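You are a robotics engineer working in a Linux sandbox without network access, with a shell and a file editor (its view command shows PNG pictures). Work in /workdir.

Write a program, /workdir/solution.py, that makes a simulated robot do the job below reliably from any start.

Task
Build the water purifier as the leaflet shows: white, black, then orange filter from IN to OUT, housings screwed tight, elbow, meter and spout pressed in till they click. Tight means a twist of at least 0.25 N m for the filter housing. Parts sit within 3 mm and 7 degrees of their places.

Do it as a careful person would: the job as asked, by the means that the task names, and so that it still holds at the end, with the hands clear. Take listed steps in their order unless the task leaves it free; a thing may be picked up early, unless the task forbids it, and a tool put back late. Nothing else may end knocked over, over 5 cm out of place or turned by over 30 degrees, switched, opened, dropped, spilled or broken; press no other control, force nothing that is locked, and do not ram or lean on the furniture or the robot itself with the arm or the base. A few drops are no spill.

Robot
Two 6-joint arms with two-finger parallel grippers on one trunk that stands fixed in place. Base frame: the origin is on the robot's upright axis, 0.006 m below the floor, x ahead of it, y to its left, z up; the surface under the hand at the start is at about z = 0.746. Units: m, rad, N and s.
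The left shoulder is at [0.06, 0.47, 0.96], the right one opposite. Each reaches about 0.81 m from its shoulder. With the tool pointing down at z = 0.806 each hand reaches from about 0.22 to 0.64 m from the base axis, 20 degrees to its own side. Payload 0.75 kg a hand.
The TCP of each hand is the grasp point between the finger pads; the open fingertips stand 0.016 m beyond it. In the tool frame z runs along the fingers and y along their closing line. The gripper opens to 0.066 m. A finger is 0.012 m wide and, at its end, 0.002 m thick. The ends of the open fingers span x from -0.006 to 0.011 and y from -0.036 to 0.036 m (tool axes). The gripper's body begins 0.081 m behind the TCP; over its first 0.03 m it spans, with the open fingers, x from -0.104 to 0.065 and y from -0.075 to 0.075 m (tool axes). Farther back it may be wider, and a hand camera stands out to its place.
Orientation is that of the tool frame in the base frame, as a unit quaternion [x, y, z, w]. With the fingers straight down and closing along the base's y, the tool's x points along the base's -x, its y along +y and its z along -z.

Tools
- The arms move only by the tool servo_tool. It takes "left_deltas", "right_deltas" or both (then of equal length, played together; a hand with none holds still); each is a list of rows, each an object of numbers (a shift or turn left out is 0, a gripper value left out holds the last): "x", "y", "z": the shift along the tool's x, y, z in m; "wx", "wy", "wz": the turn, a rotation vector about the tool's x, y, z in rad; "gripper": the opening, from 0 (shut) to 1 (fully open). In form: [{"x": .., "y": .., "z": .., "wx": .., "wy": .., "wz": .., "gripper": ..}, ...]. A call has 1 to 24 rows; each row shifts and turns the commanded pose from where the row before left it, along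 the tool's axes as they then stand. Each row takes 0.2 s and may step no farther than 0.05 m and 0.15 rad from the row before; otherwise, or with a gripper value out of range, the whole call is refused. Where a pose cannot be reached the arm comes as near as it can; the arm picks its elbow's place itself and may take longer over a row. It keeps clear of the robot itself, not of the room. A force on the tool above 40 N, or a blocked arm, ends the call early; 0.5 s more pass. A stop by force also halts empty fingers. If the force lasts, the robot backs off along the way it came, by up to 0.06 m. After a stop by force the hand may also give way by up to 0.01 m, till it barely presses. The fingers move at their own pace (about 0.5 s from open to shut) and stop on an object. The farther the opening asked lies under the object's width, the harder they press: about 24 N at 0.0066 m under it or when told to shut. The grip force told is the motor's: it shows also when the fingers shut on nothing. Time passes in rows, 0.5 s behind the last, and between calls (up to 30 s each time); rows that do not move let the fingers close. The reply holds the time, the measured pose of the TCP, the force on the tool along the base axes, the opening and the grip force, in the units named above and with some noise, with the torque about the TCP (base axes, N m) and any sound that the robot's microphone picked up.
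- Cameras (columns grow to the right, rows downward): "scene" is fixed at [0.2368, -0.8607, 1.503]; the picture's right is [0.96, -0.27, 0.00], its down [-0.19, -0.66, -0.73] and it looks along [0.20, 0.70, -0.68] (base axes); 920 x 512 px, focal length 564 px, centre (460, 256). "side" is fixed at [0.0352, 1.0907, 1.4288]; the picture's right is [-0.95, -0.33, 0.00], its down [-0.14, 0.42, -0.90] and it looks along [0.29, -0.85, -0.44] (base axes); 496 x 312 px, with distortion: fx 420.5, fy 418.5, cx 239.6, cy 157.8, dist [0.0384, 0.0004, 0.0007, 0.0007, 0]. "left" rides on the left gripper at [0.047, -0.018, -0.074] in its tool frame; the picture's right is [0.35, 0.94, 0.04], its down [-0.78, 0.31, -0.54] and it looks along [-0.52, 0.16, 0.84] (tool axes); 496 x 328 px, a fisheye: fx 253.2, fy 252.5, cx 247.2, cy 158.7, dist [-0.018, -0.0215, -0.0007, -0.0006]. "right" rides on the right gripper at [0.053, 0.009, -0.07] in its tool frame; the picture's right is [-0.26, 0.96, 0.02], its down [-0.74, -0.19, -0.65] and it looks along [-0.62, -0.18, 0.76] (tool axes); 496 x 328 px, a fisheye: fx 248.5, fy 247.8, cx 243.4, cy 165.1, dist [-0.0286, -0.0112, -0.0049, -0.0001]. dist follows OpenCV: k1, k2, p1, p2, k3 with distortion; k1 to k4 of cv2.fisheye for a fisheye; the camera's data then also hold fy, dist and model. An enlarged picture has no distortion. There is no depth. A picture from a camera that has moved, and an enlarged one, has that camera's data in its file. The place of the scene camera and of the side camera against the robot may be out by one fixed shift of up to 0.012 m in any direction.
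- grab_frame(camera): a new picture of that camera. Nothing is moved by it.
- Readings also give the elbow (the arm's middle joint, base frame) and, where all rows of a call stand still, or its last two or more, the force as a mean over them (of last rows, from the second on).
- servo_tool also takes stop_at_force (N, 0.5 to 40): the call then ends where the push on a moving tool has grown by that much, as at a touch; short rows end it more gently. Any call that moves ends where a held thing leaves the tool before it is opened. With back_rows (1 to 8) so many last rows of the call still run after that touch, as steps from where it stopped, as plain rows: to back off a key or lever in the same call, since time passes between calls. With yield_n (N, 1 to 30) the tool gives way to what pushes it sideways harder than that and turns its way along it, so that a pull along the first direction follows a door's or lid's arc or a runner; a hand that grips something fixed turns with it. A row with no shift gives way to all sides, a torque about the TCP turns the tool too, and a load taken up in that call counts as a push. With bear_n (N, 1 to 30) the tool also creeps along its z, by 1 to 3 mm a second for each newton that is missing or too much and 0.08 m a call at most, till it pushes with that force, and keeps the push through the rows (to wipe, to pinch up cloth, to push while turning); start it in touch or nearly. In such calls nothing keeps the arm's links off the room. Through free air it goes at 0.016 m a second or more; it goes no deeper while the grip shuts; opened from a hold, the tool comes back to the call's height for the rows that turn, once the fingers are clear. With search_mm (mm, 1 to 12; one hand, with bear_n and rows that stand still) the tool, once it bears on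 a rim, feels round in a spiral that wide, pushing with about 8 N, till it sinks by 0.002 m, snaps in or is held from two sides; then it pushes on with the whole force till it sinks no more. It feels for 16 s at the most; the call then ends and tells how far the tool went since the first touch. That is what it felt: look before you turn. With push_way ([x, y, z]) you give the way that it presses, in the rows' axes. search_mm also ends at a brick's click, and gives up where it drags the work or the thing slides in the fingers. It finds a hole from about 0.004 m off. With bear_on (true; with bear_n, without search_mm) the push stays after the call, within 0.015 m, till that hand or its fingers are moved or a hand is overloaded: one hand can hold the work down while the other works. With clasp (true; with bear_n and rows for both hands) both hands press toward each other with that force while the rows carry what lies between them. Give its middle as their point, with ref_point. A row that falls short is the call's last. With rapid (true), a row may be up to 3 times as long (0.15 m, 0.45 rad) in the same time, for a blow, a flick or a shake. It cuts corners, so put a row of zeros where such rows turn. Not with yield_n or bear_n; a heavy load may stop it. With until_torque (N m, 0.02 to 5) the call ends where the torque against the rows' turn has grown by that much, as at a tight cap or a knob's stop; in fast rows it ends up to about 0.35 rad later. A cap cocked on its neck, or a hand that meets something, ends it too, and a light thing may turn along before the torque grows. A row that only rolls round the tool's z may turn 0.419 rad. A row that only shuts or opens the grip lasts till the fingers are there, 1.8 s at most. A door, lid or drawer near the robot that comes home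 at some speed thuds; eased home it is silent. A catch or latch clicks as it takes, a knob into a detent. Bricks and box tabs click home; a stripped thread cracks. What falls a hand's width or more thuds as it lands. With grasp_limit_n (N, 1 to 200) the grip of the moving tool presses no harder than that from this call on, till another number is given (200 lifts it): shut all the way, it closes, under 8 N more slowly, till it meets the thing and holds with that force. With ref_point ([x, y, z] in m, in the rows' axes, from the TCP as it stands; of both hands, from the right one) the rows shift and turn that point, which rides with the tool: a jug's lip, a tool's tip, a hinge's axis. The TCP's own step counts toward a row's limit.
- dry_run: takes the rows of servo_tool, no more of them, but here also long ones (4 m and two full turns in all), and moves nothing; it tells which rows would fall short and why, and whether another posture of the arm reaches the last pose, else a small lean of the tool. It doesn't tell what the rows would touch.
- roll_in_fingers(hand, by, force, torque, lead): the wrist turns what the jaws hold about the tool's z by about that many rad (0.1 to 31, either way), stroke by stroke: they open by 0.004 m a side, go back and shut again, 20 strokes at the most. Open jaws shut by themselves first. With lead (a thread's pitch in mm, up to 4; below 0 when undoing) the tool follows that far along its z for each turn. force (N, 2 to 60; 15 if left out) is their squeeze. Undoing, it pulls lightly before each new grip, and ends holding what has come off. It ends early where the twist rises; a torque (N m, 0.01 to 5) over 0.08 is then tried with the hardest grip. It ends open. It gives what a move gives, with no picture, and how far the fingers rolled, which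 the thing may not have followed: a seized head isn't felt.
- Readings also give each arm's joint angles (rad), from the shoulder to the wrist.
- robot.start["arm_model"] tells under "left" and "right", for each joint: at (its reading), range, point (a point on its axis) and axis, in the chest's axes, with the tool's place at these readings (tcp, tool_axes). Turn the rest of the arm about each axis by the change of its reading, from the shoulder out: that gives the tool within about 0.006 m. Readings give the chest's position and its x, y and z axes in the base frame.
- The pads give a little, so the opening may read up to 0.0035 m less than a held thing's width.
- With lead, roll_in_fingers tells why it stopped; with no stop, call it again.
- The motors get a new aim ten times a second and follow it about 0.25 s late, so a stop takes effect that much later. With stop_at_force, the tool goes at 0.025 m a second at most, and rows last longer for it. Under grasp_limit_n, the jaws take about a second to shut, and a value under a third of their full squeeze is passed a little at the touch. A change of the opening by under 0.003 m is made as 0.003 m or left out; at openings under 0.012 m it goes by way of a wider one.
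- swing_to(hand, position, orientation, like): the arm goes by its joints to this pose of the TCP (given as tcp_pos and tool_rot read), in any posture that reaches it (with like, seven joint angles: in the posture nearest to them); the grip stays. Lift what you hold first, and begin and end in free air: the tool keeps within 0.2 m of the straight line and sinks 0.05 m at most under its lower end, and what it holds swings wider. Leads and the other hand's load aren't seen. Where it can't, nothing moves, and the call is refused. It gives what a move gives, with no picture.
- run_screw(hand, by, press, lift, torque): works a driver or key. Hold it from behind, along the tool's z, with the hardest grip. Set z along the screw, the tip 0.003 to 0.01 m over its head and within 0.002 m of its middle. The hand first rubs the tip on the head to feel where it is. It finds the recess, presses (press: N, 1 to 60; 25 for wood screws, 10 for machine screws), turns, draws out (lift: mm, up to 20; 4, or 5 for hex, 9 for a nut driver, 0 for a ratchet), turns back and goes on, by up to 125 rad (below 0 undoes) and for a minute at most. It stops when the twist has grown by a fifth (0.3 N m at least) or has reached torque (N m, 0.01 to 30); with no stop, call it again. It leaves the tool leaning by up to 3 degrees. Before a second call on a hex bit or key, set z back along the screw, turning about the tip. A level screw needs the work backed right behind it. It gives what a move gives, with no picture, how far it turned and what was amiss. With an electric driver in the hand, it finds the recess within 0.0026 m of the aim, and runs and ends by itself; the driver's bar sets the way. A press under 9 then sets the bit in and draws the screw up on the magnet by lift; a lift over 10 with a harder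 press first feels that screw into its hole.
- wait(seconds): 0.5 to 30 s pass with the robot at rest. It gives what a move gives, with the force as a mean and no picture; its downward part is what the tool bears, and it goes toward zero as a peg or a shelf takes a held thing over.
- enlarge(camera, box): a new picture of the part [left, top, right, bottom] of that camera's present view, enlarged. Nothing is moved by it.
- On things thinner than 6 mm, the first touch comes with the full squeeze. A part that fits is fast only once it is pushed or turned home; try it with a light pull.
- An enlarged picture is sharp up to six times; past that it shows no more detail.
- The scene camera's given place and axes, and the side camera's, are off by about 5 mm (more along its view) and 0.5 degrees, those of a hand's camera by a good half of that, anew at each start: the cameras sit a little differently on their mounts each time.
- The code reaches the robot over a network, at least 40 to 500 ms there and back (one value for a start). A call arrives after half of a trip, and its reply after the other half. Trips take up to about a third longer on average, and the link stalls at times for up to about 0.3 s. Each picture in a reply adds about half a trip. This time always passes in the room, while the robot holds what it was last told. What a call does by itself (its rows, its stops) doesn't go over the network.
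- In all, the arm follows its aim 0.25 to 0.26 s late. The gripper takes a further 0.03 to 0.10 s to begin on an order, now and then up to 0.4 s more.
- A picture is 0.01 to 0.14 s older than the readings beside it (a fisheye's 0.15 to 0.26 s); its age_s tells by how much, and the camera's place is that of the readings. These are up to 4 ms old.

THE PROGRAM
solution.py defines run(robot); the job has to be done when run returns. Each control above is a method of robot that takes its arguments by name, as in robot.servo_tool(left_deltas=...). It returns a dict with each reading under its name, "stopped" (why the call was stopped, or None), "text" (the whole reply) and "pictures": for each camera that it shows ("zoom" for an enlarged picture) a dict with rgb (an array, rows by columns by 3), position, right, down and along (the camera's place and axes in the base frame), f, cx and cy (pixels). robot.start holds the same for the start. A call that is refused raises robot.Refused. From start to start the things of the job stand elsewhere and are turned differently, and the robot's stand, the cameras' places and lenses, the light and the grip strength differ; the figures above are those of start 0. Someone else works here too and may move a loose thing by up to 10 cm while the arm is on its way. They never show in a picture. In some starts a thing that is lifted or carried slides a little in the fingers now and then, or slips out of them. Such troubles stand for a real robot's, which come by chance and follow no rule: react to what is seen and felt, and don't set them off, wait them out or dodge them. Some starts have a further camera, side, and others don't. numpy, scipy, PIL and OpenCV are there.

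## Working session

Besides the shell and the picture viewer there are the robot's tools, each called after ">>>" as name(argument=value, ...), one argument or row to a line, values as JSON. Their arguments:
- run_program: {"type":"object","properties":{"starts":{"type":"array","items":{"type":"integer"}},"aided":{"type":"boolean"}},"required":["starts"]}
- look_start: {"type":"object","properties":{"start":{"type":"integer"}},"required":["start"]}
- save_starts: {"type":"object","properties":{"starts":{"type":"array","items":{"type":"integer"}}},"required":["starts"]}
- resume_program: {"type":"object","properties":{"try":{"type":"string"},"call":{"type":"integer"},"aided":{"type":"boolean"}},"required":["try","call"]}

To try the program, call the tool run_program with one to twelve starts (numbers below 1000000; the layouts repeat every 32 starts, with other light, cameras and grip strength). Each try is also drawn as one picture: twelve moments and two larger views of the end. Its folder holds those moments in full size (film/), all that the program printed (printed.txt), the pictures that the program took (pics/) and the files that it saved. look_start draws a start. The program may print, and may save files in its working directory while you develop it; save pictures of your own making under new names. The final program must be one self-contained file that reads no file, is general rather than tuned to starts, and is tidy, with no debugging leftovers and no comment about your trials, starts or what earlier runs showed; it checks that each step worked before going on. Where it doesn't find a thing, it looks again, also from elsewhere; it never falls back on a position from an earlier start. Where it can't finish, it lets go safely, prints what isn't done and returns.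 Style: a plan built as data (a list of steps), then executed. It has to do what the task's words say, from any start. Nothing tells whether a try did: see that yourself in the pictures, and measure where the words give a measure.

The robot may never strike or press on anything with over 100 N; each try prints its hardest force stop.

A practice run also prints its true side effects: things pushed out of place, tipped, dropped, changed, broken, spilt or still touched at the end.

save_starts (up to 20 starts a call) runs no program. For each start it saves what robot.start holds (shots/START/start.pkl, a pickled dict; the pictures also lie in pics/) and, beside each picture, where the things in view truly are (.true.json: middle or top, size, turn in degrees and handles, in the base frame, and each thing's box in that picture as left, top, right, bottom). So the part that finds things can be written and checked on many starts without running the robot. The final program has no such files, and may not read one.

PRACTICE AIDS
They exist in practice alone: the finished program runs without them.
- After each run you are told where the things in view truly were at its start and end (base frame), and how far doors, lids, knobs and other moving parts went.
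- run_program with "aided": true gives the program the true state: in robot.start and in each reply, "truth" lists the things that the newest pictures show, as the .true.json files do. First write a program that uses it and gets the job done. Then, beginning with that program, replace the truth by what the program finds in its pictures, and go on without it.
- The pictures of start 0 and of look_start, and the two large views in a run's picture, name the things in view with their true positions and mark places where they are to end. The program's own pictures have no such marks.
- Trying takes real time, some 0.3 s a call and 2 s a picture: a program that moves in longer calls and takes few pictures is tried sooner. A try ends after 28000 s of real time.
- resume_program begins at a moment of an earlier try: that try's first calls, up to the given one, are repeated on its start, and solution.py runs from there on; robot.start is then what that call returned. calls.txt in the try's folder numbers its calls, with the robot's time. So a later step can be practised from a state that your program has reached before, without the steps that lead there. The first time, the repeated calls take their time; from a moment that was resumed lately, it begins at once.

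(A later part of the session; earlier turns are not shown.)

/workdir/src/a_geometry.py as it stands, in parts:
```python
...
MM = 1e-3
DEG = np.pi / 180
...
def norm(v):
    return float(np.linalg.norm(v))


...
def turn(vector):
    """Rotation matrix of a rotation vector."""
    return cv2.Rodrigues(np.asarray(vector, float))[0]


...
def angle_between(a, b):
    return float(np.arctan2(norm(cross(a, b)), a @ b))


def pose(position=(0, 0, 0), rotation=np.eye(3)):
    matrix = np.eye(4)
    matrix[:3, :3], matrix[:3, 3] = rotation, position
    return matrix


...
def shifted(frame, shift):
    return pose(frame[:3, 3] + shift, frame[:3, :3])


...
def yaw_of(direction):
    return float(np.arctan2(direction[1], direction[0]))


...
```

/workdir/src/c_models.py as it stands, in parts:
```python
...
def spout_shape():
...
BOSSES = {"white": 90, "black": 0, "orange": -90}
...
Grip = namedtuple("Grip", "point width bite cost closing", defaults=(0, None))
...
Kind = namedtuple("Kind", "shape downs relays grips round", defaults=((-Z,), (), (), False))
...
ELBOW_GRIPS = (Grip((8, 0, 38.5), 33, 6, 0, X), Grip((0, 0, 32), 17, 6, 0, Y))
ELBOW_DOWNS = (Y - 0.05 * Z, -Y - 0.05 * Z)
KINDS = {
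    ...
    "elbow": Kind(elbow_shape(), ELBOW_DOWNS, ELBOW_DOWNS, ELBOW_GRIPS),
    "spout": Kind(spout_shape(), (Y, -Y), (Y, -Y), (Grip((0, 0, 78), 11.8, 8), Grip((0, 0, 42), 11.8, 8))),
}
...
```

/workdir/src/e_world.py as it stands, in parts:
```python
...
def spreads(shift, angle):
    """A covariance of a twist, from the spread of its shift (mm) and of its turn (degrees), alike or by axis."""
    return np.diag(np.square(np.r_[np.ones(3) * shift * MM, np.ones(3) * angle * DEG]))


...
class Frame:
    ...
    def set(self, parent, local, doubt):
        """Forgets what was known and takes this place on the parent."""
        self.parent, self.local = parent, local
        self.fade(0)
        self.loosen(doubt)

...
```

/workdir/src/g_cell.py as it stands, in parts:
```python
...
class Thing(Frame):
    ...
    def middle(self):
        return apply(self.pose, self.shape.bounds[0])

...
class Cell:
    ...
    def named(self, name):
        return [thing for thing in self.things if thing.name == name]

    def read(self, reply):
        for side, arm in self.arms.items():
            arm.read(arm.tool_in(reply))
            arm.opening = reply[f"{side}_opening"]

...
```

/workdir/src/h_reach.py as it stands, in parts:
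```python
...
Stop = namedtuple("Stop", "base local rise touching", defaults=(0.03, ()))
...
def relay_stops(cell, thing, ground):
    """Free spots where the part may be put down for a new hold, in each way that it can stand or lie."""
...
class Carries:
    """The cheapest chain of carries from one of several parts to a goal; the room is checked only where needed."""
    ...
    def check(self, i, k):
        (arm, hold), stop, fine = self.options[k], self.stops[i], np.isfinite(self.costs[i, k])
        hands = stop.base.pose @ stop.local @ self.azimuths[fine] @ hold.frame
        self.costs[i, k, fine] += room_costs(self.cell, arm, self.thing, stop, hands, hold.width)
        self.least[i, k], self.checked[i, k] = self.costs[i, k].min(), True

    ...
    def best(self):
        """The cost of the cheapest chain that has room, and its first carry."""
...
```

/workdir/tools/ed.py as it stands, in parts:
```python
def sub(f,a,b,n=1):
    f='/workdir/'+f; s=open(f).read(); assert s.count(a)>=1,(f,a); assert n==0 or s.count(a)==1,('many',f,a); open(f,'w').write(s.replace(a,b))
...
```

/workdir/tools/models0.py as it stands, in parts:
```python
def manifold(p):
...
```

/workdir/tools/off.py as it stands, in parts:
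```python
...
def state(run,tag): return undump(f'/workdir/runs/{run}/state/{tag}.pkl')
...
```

```bash
cd /workdir && cat src/h_plan.py src/h_reach.py src/i_work.py src/j_run.py
```

```text
# ---------------------------------------------------------------------------------------------------- planning

def strain(q):
    """How hard postures are on an arm: nothing well within its joints' ranges, endless beyond them."""
    room = np.minimum(q - LOWEST, HIGHEST - q)
    return np.where(room.min(-1) < 0, np.inf, (ramp(-room / (0.3, 0.3, 0.55, 0.5, 0.35, 0.3), -1, 0) ** 2).sum(-1))


def gaps_to(shape, place, middles, radii):
    """How far the balls stay from the shape, if that is less than 4 cm."""
    local = apply(inverse(place), middles)
    near = np.linalg.norm(local - shape.bounds[0], axis=-1) - radii < shape.bounds[1] + 0.04
    gaps = np.full(near.shape, 0.04)
    gaps[near] = np.minimum(shape.distance(local[near]) - np.broadcast_to(radii, near.shape)[near], 0.04)
    return gaps


def clearances(cell, middles, radii, ignored=()):
    """How far the balls stay from the table and the things on it."""
    gaps = np.minimum(middles[..., 2] - cell.table.pose[2, 3] - radii, 0.04)
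    for thing in cell.known:
        if thing not in ignored:
            gaps = np.minimum(gaps, gaps_to(thing.shape, thing.pose, middles, radii))
    return gaps


def raised(side, q, rise):
    tool = shifted(tool_at(side, q), rise * Z)
    return np.clip(posture(side, tool), np.minimum(LOWEST + (0, 0, 0.2, 0, 0, 0), q), np.maximum(HIGHEST, q))


def paced(side, corners, pace):
    """Postures a row apart along the corners, which start and end gently."""
    dense = np.vstack([np.linspace(a, b, 20, endpoint=False) for a, b in zip(corners, corners[1:])] + [corners[-1]])
    tools = tool_at(side, dense)
    steps = np.maximum(step_size(tools[:-1], tools[1:]), np.abs(np.diff(dense, axis=0)).max(1) / 0.2)
    lengths = np.r_[0, np.cumsum(steps)]
    rows = np.arange(int(lengths[-1] / pace) + 3)
    speeds = np.minimum(np.minimum((rows + 1) / 2, (rows[::-1] + 0.5) / 2.5), 1)
    marks = np.cumsum(speeds) / speeds.sum() * lengths[-1]
    return np.stack([np.interp(marks, lengths, angles) for angles in dense.T], -1)


def route(cell, arm, goal):
    """The corners of a way to the goal posture that keeps the arm and its load clear of everything."""
    load = apply(arm.load.local, arm.load.shape.skin) if arm.load else None
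    best, best_room = None, -0.012
    for rises in sorted(itertools.product((0, 0.04, 0.09, 0.15, 0.22), repeat=2), key=sum):
        corners = [arm.q, raised(arm.side, arm.q, rises[0]), raised(arm.side, goal, rises[1]), goal]
        path = np.vstack([arm.q, paced(arm.side, corners, 0.4)])
        middles, radii = arm.balls(path, arm.opening, load)
        gaps = clearances(cell, middles, radii, [arm.load]).min(1)
        moves = np.linalg.norm(middles[:, None] - middles[[0, -1]], axis=-1).max(-1)
        wanted = np.minimum((gaps[[0, -1]] - 2 * MM + 0.12 * moves).min(1), 0.035)
        room = np.minimum(gaps - wanted, np.where(gaps < np.minimum(wanted, 3 * MM), -1, 1)).min()
        if room >= 0:
            return corners
        if room > best_room:
            best, best_room = corners, room
    if best is None:
        raise Trouble("no free way for the arm")
    return best


def parking(cell, arm):
    """A posture beside the table in which the arm hides little of it from the fixed cameras."""
    spots = np.stack(np.meshgrid(np.linspace(0.25, 0.8, 12), np.linspace(-0.65, 0.55, 25), TABLE_HEIGHT), -1)

    def hidden_share(q, name):
        eye = cell.cameras[name].pose[:3, 3]
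        return arm_shape(arm.side, q).hides(spots.reshape(-1, 3), eye, 0.02).mean()

    headings = spin(2, np.arange(60, 111, 10) * DEG * (1 if arm.side == "left" else -1))
    postures = posture(arm.side, frames(SHOULDERS[arm.side] + headings @ (0.25, 0, 0.14), headings @ turn(np.pi * Y)))
    costs = [0.01 * abs(q[0]) + sum(hidden_share(q, name) * (1 if name == "scene" else 0.4) for name in cell.fixed_cameras)
             for q in postures]
    return postures[np.argmin(costs)]


def viewpoints(cell, arm, point, count, height=0.19):
    """Postures, each as unlike the others as may be, from which the hand's camera faces the point."""
    random, outward = np.random.default_rng(1), yaw_of(point - SHOULDERS[arm.side])
    rotations = (spin(2, outward + random.uniform(-0.9, 0.9, 900)) @ spin(1, np.pi - random.uniform(-0.2, 0.9, 900))
                 @ spin(2, random.uniform(-np.pi, np.pi, 900)))
    lens = arm.camera.local
    ray = unit(lens[:3, 2] - 0.15 * lens[:3, 1])
    q = posture(arm.side, frames(point - rotations @ lens[:3, 3] - rotations @ ray * random.uniform(0.27, 0.42, (900, 1)),
                                 rotations))
    middles, radii = arm.balls(q, FULL_OPENING)
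    fine = (strain(q) < 0.3) & ((middles[..., 2] - radii).min(1) > cell.table.pose[2, 3] + height)
    q = q[fine][clearances(cell, middles[fine], radii).min(1) > 0.039]
    chosen = list(q[np.argsort(np.abs(q - arm.q).sum(1))[:1]])
    while 0 < len(chosen) < min(count, len(q)):
        unlike = np.linalg.norm((q[:, None] - chosen) * (1, 2, 1.5, 1.2, 1.2, 0.5), axis=2).min(1)
        chosen.append(q[unlike.argmax()])
    return sorted(chosen, key=lambda angles: angles[5])

# ---------------------------------------------------------------------------------------------- grasps and relays

# The hand's frame in the part's frame, the part's width between the fingers, and how much the hold is disliked.
Hold = namedtuple("Hold", "frame width cost")
# A part's pose on a frame where it is taken or let go, how far it goes straight up from there, and what it may touch.
Stop = namedtuple("Stop", "base local rise touching", defaults=(0.03, ()))
# One carry: the arm, its hold, and where the part is let go.
Leg = namedtuple("Leg", "arm hold stop")

AZIMUTHS = frames(np.zeros(3), spin(2, np.arange(0, 360, 15) * DEG))
BACKING = 0.06
LEG_COST = 2.0


def opening_for(width):
    return min(width + 14 * MM, FULL_OPENING)


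def way_back(hand):
    """The way that open fingers leave a part: upward, as far as that keeps it between them."""
    closing = hand[..., :3, 1]
    return unit(Z - closing * closing[..., 2:] - 0.01 * hand[..., :3, 2])


@functools.cache
def holds_of(name):
    """The ways to hold a part; those of a round one stand for every turn about its axis."""
    kind, holds = KINDS[name], []
    for grip in kind.grips:
        ways = [Y] if kind.round else [turn(angle * DEG * Z) @ X for angle in range(0, 180, 15)]
        for closing, tilt, flip in itertools.product(ways if grip.closing is None else [grip.closing],
                                                     np.arange(0 if kind.round else -170, 181, 10) * DEG, (1, -1)):
            approach = turn(closing * tilt) @ -Z
            rotation = np.c_[cross(flip * closing, approach), flip * closing, approach]
            pads = np.array([3.45 - 0.08 * grip.bite, 0, FINGER[0, 2] - grip.bite])
            frame = pose((grip.point - rotation @ pads) * MM, rotation)
            balls = np.vstack([finger_balls(opening_for(grip.width * MM)), BODY * MM])
            if (kind.shape.distance(apply(frame, balls[:, :3])) - balls[:, 3]).min() > 2 * MM:
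                holds.append(Hold(frame, grip.width * MM, grip.cost + 0.25 * min(tilt ** 2, 1.2)))
    return holds


def posture_costs(arm, hands, rise):
    """The strain of taking or leaving a part with the hand at each of these frames."""
    backs, lifts = hands.copy(), hands.copy()
    backs[..., :3, 3] += BACKING * way_back(hands)
    lifts[..., 2, 3] += rise
    q = arm.posture(np.stack([hands, backs, lifts]))
    slanted = np.abs(hands[..., 2, 1])
    return np.where((np.ptp(q, axis=0).max(-1) < 1.3) & (hands[..., 2, 2] < 0.05) & (slanted < 0.65),
                    strain(q).max(0) + strain(q[0]) + 2 * slanted ** 2, np.inf)


def room_costs(cell, arm, thing, stop, hands, width):
    """How tight it is for the open hand to come to each of these frames."""
    ways = np.repeat(hands[:, None], 4, axis=1)
    ways[..., :3, 3] += way_back(hands)[:, None] * BACKING * np.array([0, 0.25, 0.55, 1])[:, None]
    middles, radii = arm.balls(arm.posture(ways), opening_for(width))
    own = gaps_to(thing.shape, stop.base.pose @ stop.local, middles, radii).min((1, 2))
    gaps = clearances(cell, middles, radii, [thing, *stop.touching])
    tips, body = gaps[..., radii == 0].min((1, 2)), gaps[..., radii > 0].min((1, 2))
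    least = -3 * MM if thing.name == "ring" else 0.5 * MM
    return np.where((own > MM) & (tips > least) & (body > 2 * MM),
                    0.6 * ramp(-tips, -4 * MM, 0) ** 2 + 1.5 * ramp(-body, -0.02, 0) ** 2, np.inf)


def relay_stops(cell, thing, ground):
    """Free spots where the part may be put down for a new hold, in each way that it can stand or lie."""
    kind, low, high = thing.kind, ground.min_bound, ground.max_bound
    spots = np.stack(np.meshgrid(np.arange(low[0], high[0], 0.02), np.arange(low[1], high[1], 0.02), [0]), -1).reshape(-1, 3)
    spots = spots[(spots[:, :2] @ ground.equations[:, :2].T + ground.equations[:, 2]).max(1) < -0.01]
    stops = []
    for down in kind.relays:
        rest, upright = resting(thing.shape, down), kind.round and abs(down[2]) == 1
        radius = np.linalg.norm(apply(rest, thing.shape.skin)[:, :2], axis=1).max()
        columns = apply(cell.table.pose, spots[:, None] + np.array([0.004, 0.02, 0.06])[:, None] * Z)
        room = np.min([gaps_to(other.shape, other.pose, columns, np.array(radius)).min(1)
                       for other in cell.known if other is not thing], axis=0)
        room = np.minimum(room, 0.035) - 0.01 * np.linalg.norm(spots - (0.4, 0, 0), axis=1)
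        free = list(spots[peaks(spots, room, 0.05 if upright else 0.09, 60 if upright else 24, 0.008)])
        if upright:
            ledge = [apply(cell.manifold.local, np.array([-0.064, y, 0])) for y in (-0.07, -0.045, -0.02)]
            free += [spot for spot in ledge if all(norm(other.local[:2, 3] - spot[:2]) > 0.09
                                                   for other in cell.loose if other is not thing)]
        stops += [Stop(cell.table, pose(spot, turn(yaw * DEG * Z)) @ rest)
                  for spot in free for yaw in ((0,) if upright else range(0, 360, 30))]
    return stops


class Carries:
    """The cheapest chain of carries from one of several parts to a goal; the room is checked only where needed."""

    def __init__(self, cell, thing, stops, shunned):
        self.cell, self.thing, self.stops = cell, thing, stops
        self.options = [(arm, hold) for arm in cell.arms.values() for hold in holds_of(thing.name)]
        self.azimuths = AZIMUTHS if thing.kind.round else AZIMUTHS[:1]
        self.costs = np.full((len(stops), len(self.options), len(self.azimuths)), np.inf, np.float32)
        self.checked = np.zeros(self.costs.shape[:2], bool)
        turned = self.azimuths @ np.array([hold.frame for hold in holds_of(thing.name)])[:, None]
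        dislikes = np.array([hold.cost for hold in holds_of(thing.name)])[:, None] + np.zeros(turned.shape[:2])
        for i, stop in enumerate(stops):
            hands = stop.base.pose @ stop.local @ turned
            lows = hands[..., 2, 3] + (hands[..., 2, :3] @ (BODY[:, :3] * MM).T - BODY[:, 3] * MM).min(-1)
            for costs, arm in zip(np.split(self.costs[i], 2), cell.arms.values()):
                wrists = hands[..., :3, 3] - HAND_LENGTH * hands[..., :3, 2] - SHOULDERS[arm.side]
                fine = (lows > cell.table.pose[2, 3]) & ((wrists ** 2).sum(-1) < 0.61 ** 2) & (hands[..., 2, 2] < 0.05)
                costs[fine] = posture_costs(arm, hands[fine], stop.rise) + (dislikes[fine] + LEG_COST) / 2
        for side, frame in shunned:
            for k, (arm, hold) in enumerate(self.options):
                if arm.side == side and angle_between(hold.frame[:3, 2] * Z + X, frame[:3, 2] * Z + X) < 0.05:
                    self.costs[:, k] += 0.5
        self.least = self.costs.min(2)

    def check(self, i, k):
        (arm, hold), stop, fine = self.options[k], self.stops[i], np.isfinite(self.costs[i, k])
        hands = stop.base.pose @ stop.local @ self.azimuths[fine] @ hold.frame
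        self.costs[i, k, fine] += room_costs(self.cell, arm, self.thing, stop, hands, hold.width)
        self.least[i, k], self.checked[i, k] = self.costs[i, k].min(), True

    def chain(self):
        """The cost and the carries, each as (from, option, to), that lead from the first stop to the second."""
        totals, trail = np.where(np.arange(len(self.stops)) == 0, 0, np.inf), {}
        for _ in range(4):
            taken = totals[:, None] + self.least
            taken[1] = np.inf
            left = taken.min(0) + self.least
            for i in np.flatnonzero(left.min(1) < totals):
                k = left[i].argmin()
                totals[i], trail[i] = left[i, k], (taken[:, k].argmin(), k, i)
        carries = [trail[1]] if 1 in trail else []
        while carries and carries[0][0] != 0:
            carries.insert(0, trail[carries[0][0]])
        return totals[1], carries

    def best(self):
        """The cost of the cheapest chain that has room, and its first carry."""
        for _ in range(600):
            cost, carries = self.chain()
            unchecked = [(i, k) for start, k, end in carries for i in (start, end) if not self.checked[i, k]]
            for i, k in unchecked:
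                self.check(i, k)
            if carries and not unchecked:
                start, k, end = carries[0]
                (arm, hold), stop = self.options[k], self.stops[end]
                taken, left = (self.azimuths[self.costs[i, k].argmin()] for i in (start, end))
                self.carries = carries
                return cost, Leg(arm, hold._replace(frame=taken @ hold.frame),
                                 stop._replace(local=stop.local @ left @ inverse(taken)))
            if not carries:
                break
        return np.inf, None

# ------------------------------------------------------------------------------------------------------ moving

NO_PUSH = np.zeros(6)


class Mover:
    """Moves the arms, one at a time."""

    def __init__(self, robot):
        self.robot, self.cell = robot, Cell(robot)
        self.parkings = {side: parking(self.cell, arm) for side, arm in self.cell.arms.items()}

    def servo(self, arm, rows, **options):
        """Plays the rows up to their end or a stop; gives the last reply."""
        for first in range(0, len(rows), 24):
            reply = self.robot.servo_tool(**{f"{arm.side}_deltas": rows[first:first + 24]}, **options)
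            self.cell.read(reply)
            if reply["stopped"]:
                arm.drive.lose_command(arm.joints.read)
                break
        return reply

    def follow(self, arm, path, push=None, **options):
        """Takes the arm through the postures: in free air, or else in touch and with that push."""
        before = arm.joints.read
        rows = arm.drive.rows(before, path - arm.joints.offsets, NO_PUSH if push is None else push)
        reply = self.servo(arm, rows + [{}], **options)
        if push is None:
            if reply["stopped"]:
                raise Trouble(f"the {arm.side} arm was stopped: {reply['stopped']}")
            arm.drive.learn(arm.joints.read, np.abs(arm.joints.read - before).sum())
        return reply

    def set_opening(self, arm, opening, **options):
        return self.servo(arm, [{"gripper": float(np.clip(opening / FULL_OPENING, 0, 1))}], **options)

    def park(self, arm):
        if np.abs(arm.q - self.parkings[arm.side]).max() > 0.25:
            self.follow(arm, paced(arm.side, route(self.cell, arm, self.parkings[arm.side]), 0.9))

    def travel(self, arm, goal):
        for other in self.cell.arms.values():
            if other is not arm:
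                self.park(other)
        self.follow(arm, paced(arm.side, route(self.cell, arm, goal), 0.7 if arm.load else 0.9))


# ----------------------------------------------------------------------------------------------------- working

class Worker(Mover):
    """Does the steps of the plan."""

    def survey(self):
        cell = self.cell
        for arm in cell.arms.values():
            self.park(arm)
        for name in cell.fixed_cameras:
            if len(cell.known) < len(cell.things):
                cell.survey(name, cell.panorama(name))
        if not cell.manifold.parent:
            raise Trouble("the manifold was not found")
        cell.watch(cell.manifold, cell.fixed_cameras)

    def calibrate(self, side):
        """Learns the errors of an arm and of its camera from views of the manifold and of the fingers."""
        cell, arm, good = self.cell, self.cell.arms[side], 0
        point = apply(cell.manifold.pose, np.array([-0.03, 0.04 if side == "left" else -0.04, 0]))
        for i, goal in enumerate(viewpoints(cell, arm, point, 7)):
            self.set_opening(arm, FULL_OPENING if i % 2 == 0 else 40 * MM)
            self.travel(arm, goal)
            view = cell.panorama(side)
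            if i < 4:
                cell.see_fingers(view, arm)
            good += bool(cell.see(view, cell.manifold))
            if good > 3:
                cell.survey(side, view)
        if good < 4:
            raise Trouble(f"the {side} hand's camera did not see the manifold often enough")

def run(robot):
    worker = Worker(robot)
    worker.survey()
    for side in HANDS:
        worker.calibrate(side)
```

```bash
cd /workdir && cat tools/dev.py tools/off.py tools/lib.py tools/ed.py tools/fits.py tools/mont.py tools/build.sh exp/survey.py; cat /tmp/t.py
```

```text
# ---- development wrapper (not part of the final program)
import os, sys, time, pickle, types, traceback, resource, io
np.set_printoptions(precision=1, suppress=True, linewidth=220)
DEV = types.SimpleNamespace(log=open('log.txt', 'w', buffering=1), calls=0, t=0.0, pics=0, n=0, data=[], last=None, truth=None)
def dlog(*a): print('%4d %6.1f' % (DEV.calls, DEV.t), *a, file=DEV.log)
class Spy:
    def __init__(s, robot): s._r = robot; s.start = robot.start; s.Refused = robot.Refused
    def __getattr__(s, name):
        if name.startswith('_'): raise AttributeError(name)
        f = getattr(s._r, name)
        def call(**k):
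            DEV.calls += 1; r = f(**k); DEV.t = r.get('time', DEV.t); DEV.pics += name == 'enlarge'
            if 'time' in r: DEV.last = {a: b for a, b in r.items() if a not in ('pictures', 'truth')}
            if r.get('truth'): DEV.truth = r['truth']
            if r.get('stopped'): dlog('STOPPED', r['stopped'])
            for line in r.get('text', '').split('\n'):
                if 'sound' in line.lower() or 'heard' in line.lower(): dlog('SOUND', line[:200])
            return r
        return call
def overlay(v, shape, places, screens, text, size=360):
    ss = [v.sight(shape, p, screens) for p in places]; px = np.vstack([s.pixels for s in ss])
    if not len(px): return
    lo, hi = px.min(0), px.max(0); c = (lo + hi) / 2; r = (hi - lo).max() * .6 + 12; k = size / (2 * r); off = size / 2 - k * c
    im = cv2.warpAffine(v.image.clip(0, 255).astype(np.uint8), np.array([[k, 0, off[0]], [0, k, off[1]]]), (size, size), flags=cv2.INTER_CUBIC)
    for s, col in zip(ss, ((0, 255, 255), (255, 0, 255))):
        for x, y in np.round(s.pixels * k + off).astype(int):
            if 0 <= x < size - 1 and 0 <= y < size: im[y, x:x + 2] = col
    cv2.putText(im, text, (2, 12), 0, .42, (255, 255, 0), 1); os.makedirs('fit', exist_ok=True); DEV.n += 1
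    cv2.imwrite('fit/%04d_%03d.jpg' % (DEV.calls, DEV.n % 1000), im[..., ::-1], [cv2.IMWRITE_JPEG_QUALITY, 92])
def patch(cls, name):
    def deco(f):
        old = getattr(cls, name); setattr(cls, name, lambda *a, **k: f(old, *a, **k)); return f
    return deco
def mmdeg(t): return np.r_[t[:3] / MM, t[3:] / DEG]
@patch(View, 'find')
def _(old, v, shape, expected, doubt, screens=()):
    f = old(v, shape, expected, doubt, screens); DEV.fit = (f, shape, expected, screens); return f
def _seen(cell, v, name, ok):
    cam = [n for n, c in cell.cameras.items() if c is v.camera][0]
    if DEV.fit is None: return
    f, shape, expected, screens = DEV.fit
    t = '%s %s %s' % (cam, name, ok) + (' e%.2f c%.2f s%.2f' % (f.edge_share, f.colour_share, f.seen_share) if f else '')
    dlog('   see', t, mmdeg(twist_between(expected, f.pose)) if f else '')
    overlay(v, shape, [expected] + ([f.pose] if f else []), screens, '%d ' % DEV.calls + t)
@patch(Cell, 'see')
def _(old, cell, v, thing):
    DEV.fit = None; ok = old(cell, v, thing); _seen(cell, v, thing.name, ok); return ok
@patch(Cell, 'see_fingers')
def _(old, cell, v, arm):
    DEV.fit = None; ok = old(cell, v, arm); _seen(cell, v, 'fingers', ok); return ok
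@patch(Cell, 'search')
def _(old, cell, name, v, things, *a, **k):
    t = time.process_time(); old(cell, name, v, things, *a, **k)
    dlog('  search', name, things[0].name, '%d/%d' % (sum(bool(x.parent) for x in things), len(things)), '%.1fs' % (time.process_time() - t))
@patch(Mover, 'follow')
def _(old, w, arm, path, push=None, **k):
    q0 = arm.joints.read.copy(); off = arm.joints.offsets.copy(); r = old(w, arm, path, push, **k); s = arm.side
    dlog('  move', s, len(path), 'err', mmdeg(twist_between(tool_at(s, path[-1]), tool_at(s, arm.q))), 'F', np.array(r[s + '_contact_force']), 'T', r[s + '_wrist_torque'], 'op %.1f' % (arm.opening / MM), '' if push is None else 'push %s' % push[:3])
    DEV.data.append(dict(call=DEV.calls, side=s, q0=q0, path=path - off, q=arm.joints.read.copy(), cmd=arm.drive.command.copy(), push=push, F=r[s + '_contact_force'], T=r[s + '_wrist_torque'], load=arm.load and arm.load.name))
    return r
class _P(pickle.Pickler):
    def persistent_id(s, o):
        if isinstance(o, Spy): return 'robot'
        if isinstance(o, type) and globals().get(o.__name__) is o and o.__module__ == Cell.__module__: return o.__name__
class _U(pickle.Unpickler):
    def persistent_load(s, p): return s.robot if p == 'robot' else globals()[p]
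def dump(worker, tag):
    lenses = worker.cell.lenses; worker.cell.lenses = {n: {**c, 'rgb': c['rgb'].shape} for n, c in lenses.items()}
    os.makedirs('state', exist_ok=True)
    with open('state/%s.pkl' % tag, 'wb') as f: _P(f).dump((worker, DEV.calls, DEV.last))
    worker.cell.lenses = lenses
def undump(path, robot=None):
    u = _U(open(path, 'rb')); u.robot = robot; worker, DEV.calls, DEV.last = u.load()
    worker.cell.lenses = {n: {**c, 'rgb': np.zeros(c['rgb'], np.uint8)} for n, c in worker.cell.lenses.items()}
    return worker
def finish():
    pickle.dump(DEV.data, open('moves.pkl', 'wb'))
    s = 'calls %d pics %d sim %.0fs cpu %.0fs mem %dMB' % (DEV.calls, DEV.pics, DEV.t, time.process_time(), resource.getrusage(0).ru_maxrss / 1024); dlog(s); print(s)
import fcntl, ctypes
@patch(Cell, 'survey')
def _(old, cell, name, v):
    if name in HANDS: return old(cell, name, v)
    with open('/tmp/survey%d.lock' % (os.getpid() % 2), 'w') as f:
        fcntl.flock(f, fcntl.LOCK_EX); old(cell, name, v); v.layers.clear(); ctypes.CDLL('libc.so.6').malloc_trim(0)
import os; os.environ['OMP_NUM_THREADS']='1'; os.environ['OPENBLAS_NUM_THREADS']='1'
os.makedirs('/tmp/off',exist_ok=True); os.chdir('/tmp/off')
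exec(open('/workdir/tools/lib.py').read()); exec(compile(open('/workdir/tools/dev.py').read(),'dev.py','exec'))
def pic(run,n,name='zoom'):
    p=glob.glob(f'/workdir/runs/{run}/pics/{n:03d}_{name}.png')[0]; d=json.load(open(p[:-4]+'.json')); d={k:np.array(v) if isinstance(v,list) else v for k,v in d.items()}; d['rgb']=cv2.imread(p)[...,::-1].copy(); return d
def state(run,tag): return undump(f'/workdir/runs/{run}/state/{tag}.pkl')
class Fake:
    Refused=Exception
    def __init__(s,run,n=0): s.run=run; s.files=sorted(glob.glob(f'/workdir/runs/{run}/pics/*_zoom.png')); s.i=n
    def enlarge(s,camera,box): s.i+=1; return {'pictures':{'zoom':pic(s.run,int(os.path.basename(s.files[s.i-1])[:3]))}}
TN={'sealing ring':'ring','filter plug':'plug','inlet strainer':'strainer','flow restrictor':'restrictor','filter housing':'housing','inlet elbow':'elbow','pressure meter':'meter'}
def truth(n):
    out={}
    for f in glob.glob(f'/workdir/shots/{n}/pics/*.true.json'):
        d=json.load(open(f)); d=d if isinstance(d,list) else d['things']
        for t in d: out[(t['name'],tuple(t['centre']))]=(TN.get(t['name'],t['name']),np.array(t['centre']))
    return list(out.values())
import os; os.environ['OMP_NUM_THREADS']='1'; os.environ['OPENBLAS_NUM_THREADS']='1'
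import sys,pickle,time,glob,json
for _f in LIB if 'LIB' in globals() else sorted(glob.glob('/workdir/src/[a-z]_*.py')): exec(compile(open(_f).read(),_f,'exec'))
np.set_printoptions(precision=2,suppress=True,linewidth=200)
def load(run): return pickle.load(open(f'/workdir/runs/{run}/log.pkl','rb'))
def save(im,name='a'): cv2.imwrite(f'/workdir/v/{name}.png',np.ascontiguousarray(im[...,::-1]))
def tile(ims,cols):
    h=max(i.shape[0] for i in ims);w=max(i.shape[1] for i in ims); M=np.zeros((h*((len(ims)+cols-1)//cols),w*cols,3),np.uint8)
    for k,i in enumerate(ims): M[k//cols*h:k//cols*h+i.shape[0],k%cols*w:k%cols*w+i.shape[1]]=i
    return M
def draw(v,items,size=300,text='',crop=True,rgb=None):
    # items: list of (shape,place,screens)
    ss=[v.sight(*it) for it in items]; px=np.vstack([s.pixels for s in ss]); src=v.image.clip(0,255).astype(np.uint8) if rgb is None else rgb
    if crop and len(px): lo,hi=px.min(0),px.max(0); c=(lo+hi)/2; r=(hi-lo).max()*.6+6; w=h=size
    else: c=v.size/2; r=v.size.max()/2; w=size; h=int(size*v.size[1]/v.size.max())
    k=size/(2*r); off=np.array([w,h])/2-k*c
    im=cv2.warpAffine(src,np.array([[k,0,off[0]],[0,k,off[1]]]),(w,h),flags=cv2.INTER_CUBIC)
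    for x,y in np.round(px*k+off).astype(int):
        if 0<=x<w-1 and 0<=y<h: im[y,x]=(255,0,255); im[y,x+1]=(255,255,0)
    for i,t in enumerate(text.split('\n')): cv2.putText(im,t,(2,12+12*i),0,.4,(0,255,255),1)
    return im
def sub(f,a,b,n=1):
    f='/workdir/'+f; s=open(f).read(); assert s.count(a)>=1,(f,a); assert n==0 or s.count(a)==1,('many',f,a); open(f,'w').write(s.replace(a,b))
def between(f,a,b,new):
    f='/workdir/'+f; s=open(f).read(); i=s.index(a); j=s.index(b,i+1) if b else len(s); open(f,'w').write(s[:i]+new+s[j:])
# fits.py cols width pattern run... : montage of the overlays whose log line matches
import sys,re,glob,subprocess
cols,w,pat=sys.argv[1:4]; fs=[]
for run in sys.argv[4:]:
    lo,hi=0,9999
    if ':' in run: run,lo,hi=run.split(':'); lo,hi=int(lo),int(hi)
    cnt={}
    for l in open(f'/workdir/runs/{run}/log.txt'):
        p=l.split()
        if len(p)>2 and p[2]=='see':
            n=int(p[0]); k=cnt.get(n,0); cnt[n]=k+1; g=sorted(glob.glob(f'/workdir/runs/{run}/fit/{n:04d}_*'))
            if re.search(pat,l) and lo<=n<=hi and k<len(g): fs.append(g[k])
print(len(fs),' '.join(f.split('/')[3][9:]+':'+f.split('/')[-1][:4].lstrip('0') for f in fs[:40])); subprocess.run(['python3','/workdir/tools/mont.py',cols,w]+fs[:40])
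# mont.py cols width files... -> v/a.png
import sys,cv2,numpy as np
cols,w=int(sys.argv[1]),int(sys.argv[2]); ims=[cv2.imread(f) for f in sys.argv[3:]]
ims=[cv2.resize(i,(w,int(i.shape[0]*w/i.shape[1])),interpolation=cv2.INTER_AREA if i.shape[1]>w else cv2.INTER_CUBIC) for i in ims]
h=max(i.shape[0] for i in ims); M=np.zeros((h*((len(ims)+cols-1)//cols),w*min(cols,len(ims)),3),np.uint8)
for k,i in enumerate(ims): M[k//cols*h:k//cols*h+i.shape[0],k%cols*w:k%cols*w+w]=i
cv2.imwrite('/workdir/v/a.png',M)
#!/bin/bash
# build.sh [experiment file]: solution.py = sources (+ dev wrapper + experiment)
cd /workdir
if [ -z "$1" ]; then cat src/[a-z]_*.py > solution.py; else cat src/[a-z]_*.py tools/dev.py "$1" > solution.py; fi
python3 -c "compile(open('solution.py').read(),'solution.py','exec')" && wc -l solution.py
def run(robot):
    w = Worker(Spy(robot))
    try:
        for arm in w.cell.arms.values(): w.park(arm)
        dump(w, 'parked')
        for name in w.cell.fixed_cameras: w.cell.panorama(name)
        w.survey(); dump(w, 'survey'); m = [t.name for t in w.cell.things if not t.parent]
        for side in HANDS: w.calibrate(side)
        dump(w, 'cal'); print('missing', m, [t.name for t in w.cell.things if not t.parent])
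    except Exception: traceback.print_exc()
    finish()
exec(open('/workdir/tools/off.py').read())
print({k:len(holds_of(k)) for k in KINDS})
def P(x,y,z,yaw=0): return pose(np.array([x,y,z])*MM,turn(yaw*DEG*Z))
steps=[('ring',P(0,y,0),4,.03) for y in BOSSES.values()]+[(c+' filter',P(0,y,14),0,.035) for c,y in BOSSES.items()]+[('plug',P(0,y,100.5),1,.03) for y in BOSSES.values()]+[('housing',P(0,y,3),6,.125) for y in BOSSES.values()]
steps+=[('strainer',P(-78,125,4),28,.03),('restrictor',P(-78,-125,4),28,.03),('spout',P(-78,-125,22,180),0,.03),('meter',P(-78,45,3),0,.03),('elbow',P(-78,125,21,90),0,.03)]
def desc(C,i,k):
    arm,h=C.options[k]; st=C.stops[i]; H=st.base.pose@st.local@C.azimuths[C.costs[i,k].argmin()]@h.frame
    return '%d'%(np.arccos(-H[2,2])/DEG)
for n in map(int,sys.argv[1:]):
    w=state(f'008_start{n}','cal'); c=w.cell; out=[]; t0=time.process_time()
    ground=ConvexHull([t.middle[:2] for t in c.known if t is not c.leaflet])
    for name,local,short,rise in steps:
        goal=Stop(c.manifold,shifted(local,short*MM*Z),rise); res=[]
        ts=[t for t in c.loose if t.name==name]
        if not ts: out.append(name+' missing'); continue
        for relay in (0,1):
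            for t in ts:
                C=Carries(c,t,[Stop(c.table,t.local),goal]+(relay_stops(c,t,ground) if relay else []),()); cost,leg=C.best(); res.append((cost,t,C))
            cost,t,C=min(res,key=lambda r:r[0])
            if cost<4.3: break
        out.append('%s %.1f'%(name[:3],cost)+('' if cost==np.inf else '('+'|'.join(C.options[k][0].side[0]+desc(C,a,k)+'>'+desc(C,b,k)+('m' if b>1 and C.stops[b].local[2,3]>.0298 and C.stops[b].local[2,2]>.9 else '') for a,k,b in C.carries)+')'))
        t.set(c.manifold,local,spreads(0,0))
    print(n,'M',c.manifold.pose[:2,3]/MM,'%.0fs'%(time.process_time()-t0),' '.join(out))
```

View /workdir/start0/pics/000_scene.png

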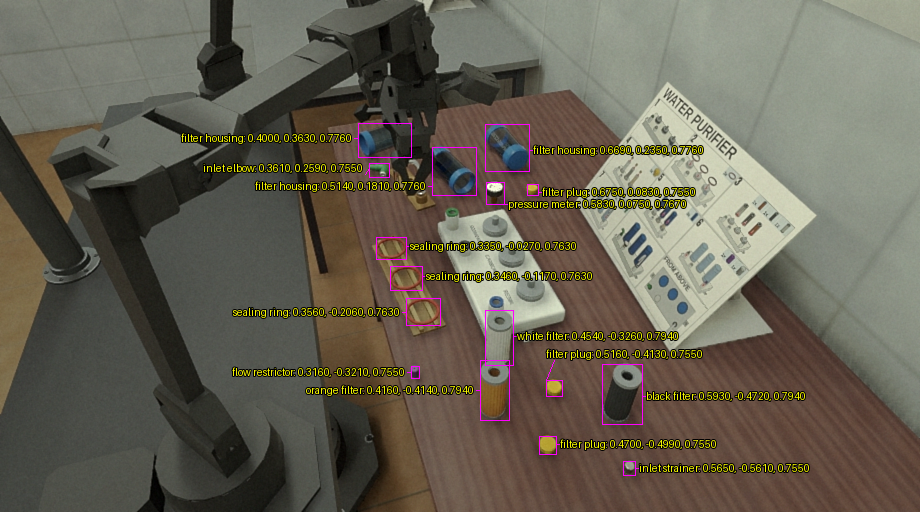

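```bash
cd /workdir && ls runs | head -50; ls v pics | head -40; python3 /tmp/t.py 1 3 5 8
```

```text
001_start0
003_start0
003_start1
003_start2
003_start3
004_start0
004_start7
004_start9
005_start0
005_start7
006_start0
006_start7
007_start0
007_start1
007_start2
007_start3
008_start1
008_start10
008_start11
008_start12
008_start13
008_start3
008_start4
008_start5
008_start6
008_start7
008_start8
008_start9
pics:

v:
a.png
b.png
{'manifold': 0, 'leaflet': 0, 'holder': 0, 'rack': 0, 'ring': 38, 'white filter': 75, 'black filter': 75, 'orange filter': 75, 'plug': 38, 'housing': 60, 'strainer': 38, 'restrictor': 38, 'meter': 38, 'elbow': 144, 'spout': 1342}
1 M [565.9 -16.1] 1s rin 2.1(l29>30) rin 2.6(r40>40) rin 2.1(r30>30) whi 3.2(r50>50) bla 2.1(r40>40) ora 2.1(r29>30) plu 3.0(r50>50) plu 2.7(r39>40) plu 6.9(l50>50|r29>30) hou 2.3(l10>80) hou 2.9(l24>70) hou inf str 2.8(r40>40) res 2.0(r0>0) spo inf met 2.1(l30>30) elb inf
3 M [502.9 -94.6] 2s rin 2.1(r29>30) rin 2.0(r9>10) rin 2.0(r0>0) whi 2.1(r29>30) bla 2.1(r30>30) ora 2.0(r0>0) plu 2.3(r29>30) plu 2.1(r9>10) plu 2.3(r29>30) hou 2.2(l40>49) hou 4.6(l15>90|r40>40) hou 4.6(l15>90|r40>40) str inf res 2.1(r20>20) spo 2.4(r33>29) met 2.1(l29>29) elb inf
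5 M [490.6 -87.8] 2s rin 2.1(r30>30) rin 2.0(r9>10) rin 2.0(r10>10) whi 2.1(r29>30) bla 2.0(r9>10) ora 2.0(r0>0) plu 2.2(r29>30) plu 2.0(r9>10) plu 2.9(r40>40) hou 2.3(l30>59) hou 3.1(l42>49) hou 5.0(l42>50m|r10>10) str 3.0(r50>50) res 4.1(l19>19|r10>10) spo inf met 2.1(l19>19) elb inf
8 M [ 487.4 -113.9] 3s rin 2.1(r30>29) rin 2.0(r10>9) rin 2.0(r0>0) whi 2.1(r20>19) bla 2.0(r9>9) ora 2.7(r29>30) plu 2.2(r30>29) plu 2.1(r10>9) plu 2.8(r0>0) hou 2.4(l10>80) hou 4.0(l24>70) hou 8.4(l42>40|l49>40|r0>0) str 2.1(r20>19) res 2.0(r0>0) spo 4.4(r52>49) met 2.1(l30>30) elb inf
```

```bash
cd /workdir && cat > /tmp/t2.py <<'EOF'
exec(open('/workdir/tools/off.py').read())
for n in (1,3,5,6,7,8,9,10,11,12,13):
    w=state(f'008_start{n}','cal'); c=w.cell
    e=c.named('elbow')[0]; s=c.named('spout')[0]; st=c.named('strainer')[0]
    print(n,'elbow',e.pose[:3,3].round(3),'Yup %.2f'%e.pose[2,1],'yawZ %d'%(yaw_of(e.pose[:3,2])/DEG),'| spout',s.pose[:3,3].round(3),'yaw %d'%(yaw_of(s.pose[:3,0])/DEG),'| str',st.pose[:2,3].round(3),'| hou',[(tuple(h.middle[:2].round(2)),int(yaw_of(h.pose[:3,2])/DEG)) for h in c.named('housing')])
EOF
python3 /tmp/t2.py | sed 's/np.float64//g'
```

```text
1 elbow [0.3 0.3 0.8] Yup -1.00 yawZ 31 | spout [0.5 0.2 0.8] yaw -158 | str [ 0.5 -0.4] | hou [(((0.66), (0.03)), 82), (((0.52), (0.38)), -175), (((0.46), (0.5)), -29)]
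3 elbow [0.5 0.1 0.8] Yup -1.00 yawZ 22 | spout [0.4 0.1 0.8] yaw -170 | str [ 0.6 -0.1] | hou [(((0.45), (0.26)), -167), (((0.6), (0.2)), 62), (((0.37), (0.37)), 157)]
5 elbow [0.4 0.1 0.8] Yup -1.00 yawZ -166 | spout [0.3 0.2 0.7] yaw 150 | str [ 0.6 -0.2] | hou [(((0.41), (0.38)), -165), (((0.72), (0.26)), 109), (((0.6), (0.05)), 122)]
6 elbow [0.5 0.1 0.7] Yup -1.00 yawZ 46 | spout [ 0.4 -0.1  0.7] yaw 100 | str [0.4 0.3] | hou [(((0.66), (0.13)), 114), (((0.49), (0.41)), 65), (((0.53), (0.21)), 100)]
7 elbow [0.4 0.1 0.8] Yup -1.00 yawZ -93 | spout [0.3 0.2 0.8] yaw -59 | str [ 0.3 -0.3] | hou [(((0.44), (0.32)), -121), (((0.55), (0.25)), 159), (((0.54), (0.16)), 174)]
8 elbow [0.3 0.2 0.8] Yup -1.00 yawZ 85 | spout [0.4 0.1 0.7] yaw 176 | str [ 0.6 -0.6] | hou [(((0.62), (0.2)), -141), (((0.58), (0.05)), -89), (((0.46), (0.21)), -174)]
9 elbow [0.6 0.5 0.7] Yup -1.00 yawZ 59 | spout [0.4 0.3 0.7] yaw -179 | str [ 0.6 -0.2] | hou [(((0.71), (0.19)), -100), (((0.79), (0.46)), 128), (((0.66), (-0.05)), -91)]Traceback (most recent call last):
  File "/tmp/t2.py", line 3, in <module>
    w=state(f'008_start{n}','cal'); c=w.cell
  File "<string>", line 6, in state
  File "dev.py", line 74, in undump
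FileNotFoundError: [Errno 2] No such file or directory: '/workdir/runs/008_start10/state/cal.pkl'
```

```bash
cd /workdir && cat > /tmp/e.py <<'EOF'
exec(open('/workdir/tools/ed.py').read())
sub('src/c_models.py','''Kind(spout_shape(), (Y, -Y), (Y, -Y), (Grip((0, 0, 78), 11.8, 8), Grip((0, 0, 42), 11.8, 8))),''','''Kind(spout_shape(), (Y, -Y), (Y, -Y), SPOUT_GRIPS),''')
sub('src/c_models.py','''ELBOW_DOWNS = ''','''SPOUT_GRIPS = (Grip((0, 0, 76), 11.8, 8), Grip((0, 0, 42), 11.8, 8), Grip((0, 0, 60), 11.8, 3.5, 0.5))
ELBOW_DOWNS = ''')
sub('src/h_reach.py','''        for side, frame in shunned:
            for k, (arm, hold) in enumerate(self.options):
                if arm.side == side and angle_between(hold.frame[:3, 2] * Z + X, frame[:3, 2] * Z + X) < 0.05:
                    self.costs[:, k] += 0.5
''','')
sub('src/h_reach.py','thing, stops, shunned):','thing, stops):')
EOF
python3 /tmp/e.py; cat > /tmp/t.py <<'EOF'
exec(open('/workdir/tools/off.py').read())
def P(x,y,z,yaw=0): return pose(np.array([x,y,z])*MM,turn(yaw*DEG*Z))
steps=[('ring',P(0,y,0),4,.03) for y in BOSSES.values()]+[(c+' filter',P(0,y,14),0,.035) for c,y in BOSSES.items()]+[('plug',P(0,y,100.5),1,.03) for y in BOSSES.values()]+[('housing',P(0,y,3),6,.125) for y in (-90,0,90)]
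steps+=[('strainer',P(-78,125,4),28,.03),('restrictor',P(-78,-125,4),28,.03),('spout',P(-78,-125,22,180),0,.03),('elbow',P(-78,125,21,90),0,.03),('meter',P(-78,45,3),0,.03)]
def desc(C,i,k):
    arm,h=C.options[k]; st=C.stops[i]; H=st.base.pose@st.local@C.azimuths[C.costs[i,k].argmin()]@h.frame
    return '%d'%(np.arccos(-H[2,2])/DEG)
def where(c,s): return 'p%d@%d'%(s.local[1,3]/MM,yaw_of(s.local[:3,0])/DEG) if s.base is c.manifold else ('m' if s.local[2,3]>.0298 and s.local[2,2]>.9 else 'L' if s.local[2,2]<.9 else '')
for n in map(int,sys.argv[1:]):
    w=state(f'008_start{n}','cal'); c=w.cell; out=[]; t0=time.process_time()
    ground=ConvexHull([t.middle[:2] for t in c.known if t is not c.leaflet])
    for name,local,short,rise in steps:
        goal=Stop(c.manifold,shifted(local,short*MM*Z),rise); res=[]
        ts=[t for t in c.loose if t.name==name]
        if not ts: out.append(name+' missing'); continue
        ports=[]
        if name in('elbow','spout'): ports=[goal._replace(local=goal.local@P(0,0,0,a)) for a in range(30,360,30)]
        if name=='spout': ports+=[goal._replace(local=P(-78,45,4,a)) for a in range(0,360,30)]
        for relay in (0,1):
            for t in ts:
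                C=Carries(c,t,[Stop(c.table,t.local),goal]+(relay_stops(c,t,ground)+ports if relay else [])); cost,leg=C.best(); res.append((cost,t,C))
            cost,t,C=min(res,key=lambda r:r[0])
            if cost<4.3: break
        if cost>3.3: out.append('%s %.1f'%(name[:3],cost)+('' if cost==np.inf else '('+'|'.join(C.options[k][0].side[0]+desc(C,a,k)+'>'+desc(C,b,k)+(where(c,C.stops[b]) if b>1 else '') for a,k,b in C.carries)+')'))
        t.set(c.manifold,local,spreads(0,0))
    print(n,'M',(c.manifold.pose[:2,3]/MM).round(),'%.0fs'%(time.process_time()-t0),' '.join(out))
EOF
python3 /tmp/t.py 1 3 4 5 6 7 8 9 11 12 13
```

```text
1 M [566. -16.] 2s plu 6.9(l50>50|r29>30) hou 4.4(l10>80|r40>40) hou inf spo 4.1(l16>20p45@-90|r29>30) elb 4.5(l23>70p125@180|l10>10)
3 M [503. -95.] 2s hou 4.2(l40>50|r10>10) hou 3.5(l25>69) str inf elb 5.4(l3>89p125@149|l19>19)
4 M [ 490. -130.] 2s hou 4.2(l40>50|r0>0) hou 3.3(l33>59) hou 4.2(l14>89) elbow missing
5 M [491. -88.] 2s hou 4.4(l30>59m|r10>10) res 4.1(l19>19|r10>10) elb inf
6 M [590. -80.] 2s rin 3.6(l39>39) ora 4.5(r60>59) hou 4.3(l40>50|r29>29) hou 4.3(l50>40|r50>49) elb 5.7(l24>70p125@180|l29>30)
7 M [496. -52.] 1s hou 4.0(l20>70) res 4.1(l0>0|r19>20) spo 3.4(r52>50) elb 6.6(l4>89p125@149|l20>20)
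8 M [ 487. -114.] 4s hou 4.3(l10>80|r10>9) hou 3.5(l41>60) hou 6.4(l42>40L|l39>50) spo 4.1(r48>49) elb inf
9 M [577. 113.] 2s bla 4.2(r10>10|l40>40) plu 4.3(r19>19|l29>29) plu 4.2(r39>40) hou 4.2(l41>60) hou 6.7(r41>59|l29>29) hou inf str 4.1(r10>10|l10>10) elb 6.3(l4>89p125@180|l20>19)
11 M [ 499. -184.] 2s hou 3.8(r20>69) hou 4.2(l40>50|r10>10) elb 4.7(l24>70p125@180|r0>0)
12 M [ 502. -124.] 2s plu 4.9(l29>29|r19>20) hou 4.3(l40>50m|r0>0) hou 3.4(l31>60) hou 6.2(l42>40L|l39>50) spo 3.4(r52>50) elb 6.3(l4>90p125@180|l20>20)
13 M [492. -60.] 3s hou 4.2(l30>60) hou inf spo 3.8(r52>49) elb 4.7(l11>79p125@-90|l0>0)
```

```bash
cd /workdir && cat >> /tmp/t.py <<'EOF'
EOF
python3 - <<'EOF'
s=open('/tmp/t.py').read()
s=s.replace("        t.set(c.manifold,local","""        if cost==np.inf:
            C=Carries(c,t,[Stop(c.table,t.local),goal]+ports); a=np.isfinite(C.least).sum(1)
            for i in range(len(C.stops)):
                for k in np.flatnonzero(np.isfinite(C.least[i])): C.check(i,k)
            out.append('[at %s yaw %d reach %s room %s near %s]'%((t.middle[:2]/MM).round(),yaw_of(t.pose[:3,2])/DEG,a,np.isfinite(C.least).sum(1),[(o.name,int(norm(o.middle-t.middle)/MM)) for o in c.known if o is not t and norm(o.middle-t.middle)<.13]))
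        t.set(c.manifold,local""")
open('/tmp/t.py','w').write(s)
EOF
python3 /tmp/t.py 1 3 5 8 9 13 | grep -o '[a-z]* inf \[.*'
```

```text
hou inf [at [659.  28.] yaw 82 reach [ 0 42] room [ 0 36] near [('housing', 122), ('white filter', 126), ('black filter', 120), ('ring', 110), ('ring', 103)]] spo 4.1(l16>20p45@-90|r29>30) elb 4.5(l23>70p125@180|l10>10)
str inf [at [ 582. -104.] yaw -63 reach [ 9 34] room [ 0 33] near [('manifold', 111), ('housing', 116), ('black filter', 114), ('ring', 82), ('ring', 106)]] elb 5.4(l3>89p125@149|l19>19)
elb inf [at [334. 109.] yaw -166 reach [32 69 57 41 70 56 41 69 53 40 66 55 42] room [ 0 57 38 41 59 35 41 57 35 28 47 37 41] near [('holder', 119), ('strainer', 111)]]
elb inf [at [319. 268.] yaw 85 reach [22 65 59 35 67 58 34 67 54 33 67 57 33] room [ 0 54 45 34 60 44 34 56 41 22 50 44 33] near [('holder', 83)]]
hou inf [at [709. 194.] yaw -100 reach [ 0 34] room [ 0 33] near [('ring', 124)]] str 4.1(r10>10|l10>10) elb 6.3(l4>89p125@180|l20>19)
hou inf [at [573. -17.] yaw 85 reach [34 58] room [ 0 57] near [('manifold', 118), ('housing', 112), ('white filter', 112), ('black filter', 110), ('ring', 91), ('ring', 94)]] spo 3.8(r52>49) elb 4.7(l11>79p125@-90|l0>0)
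```

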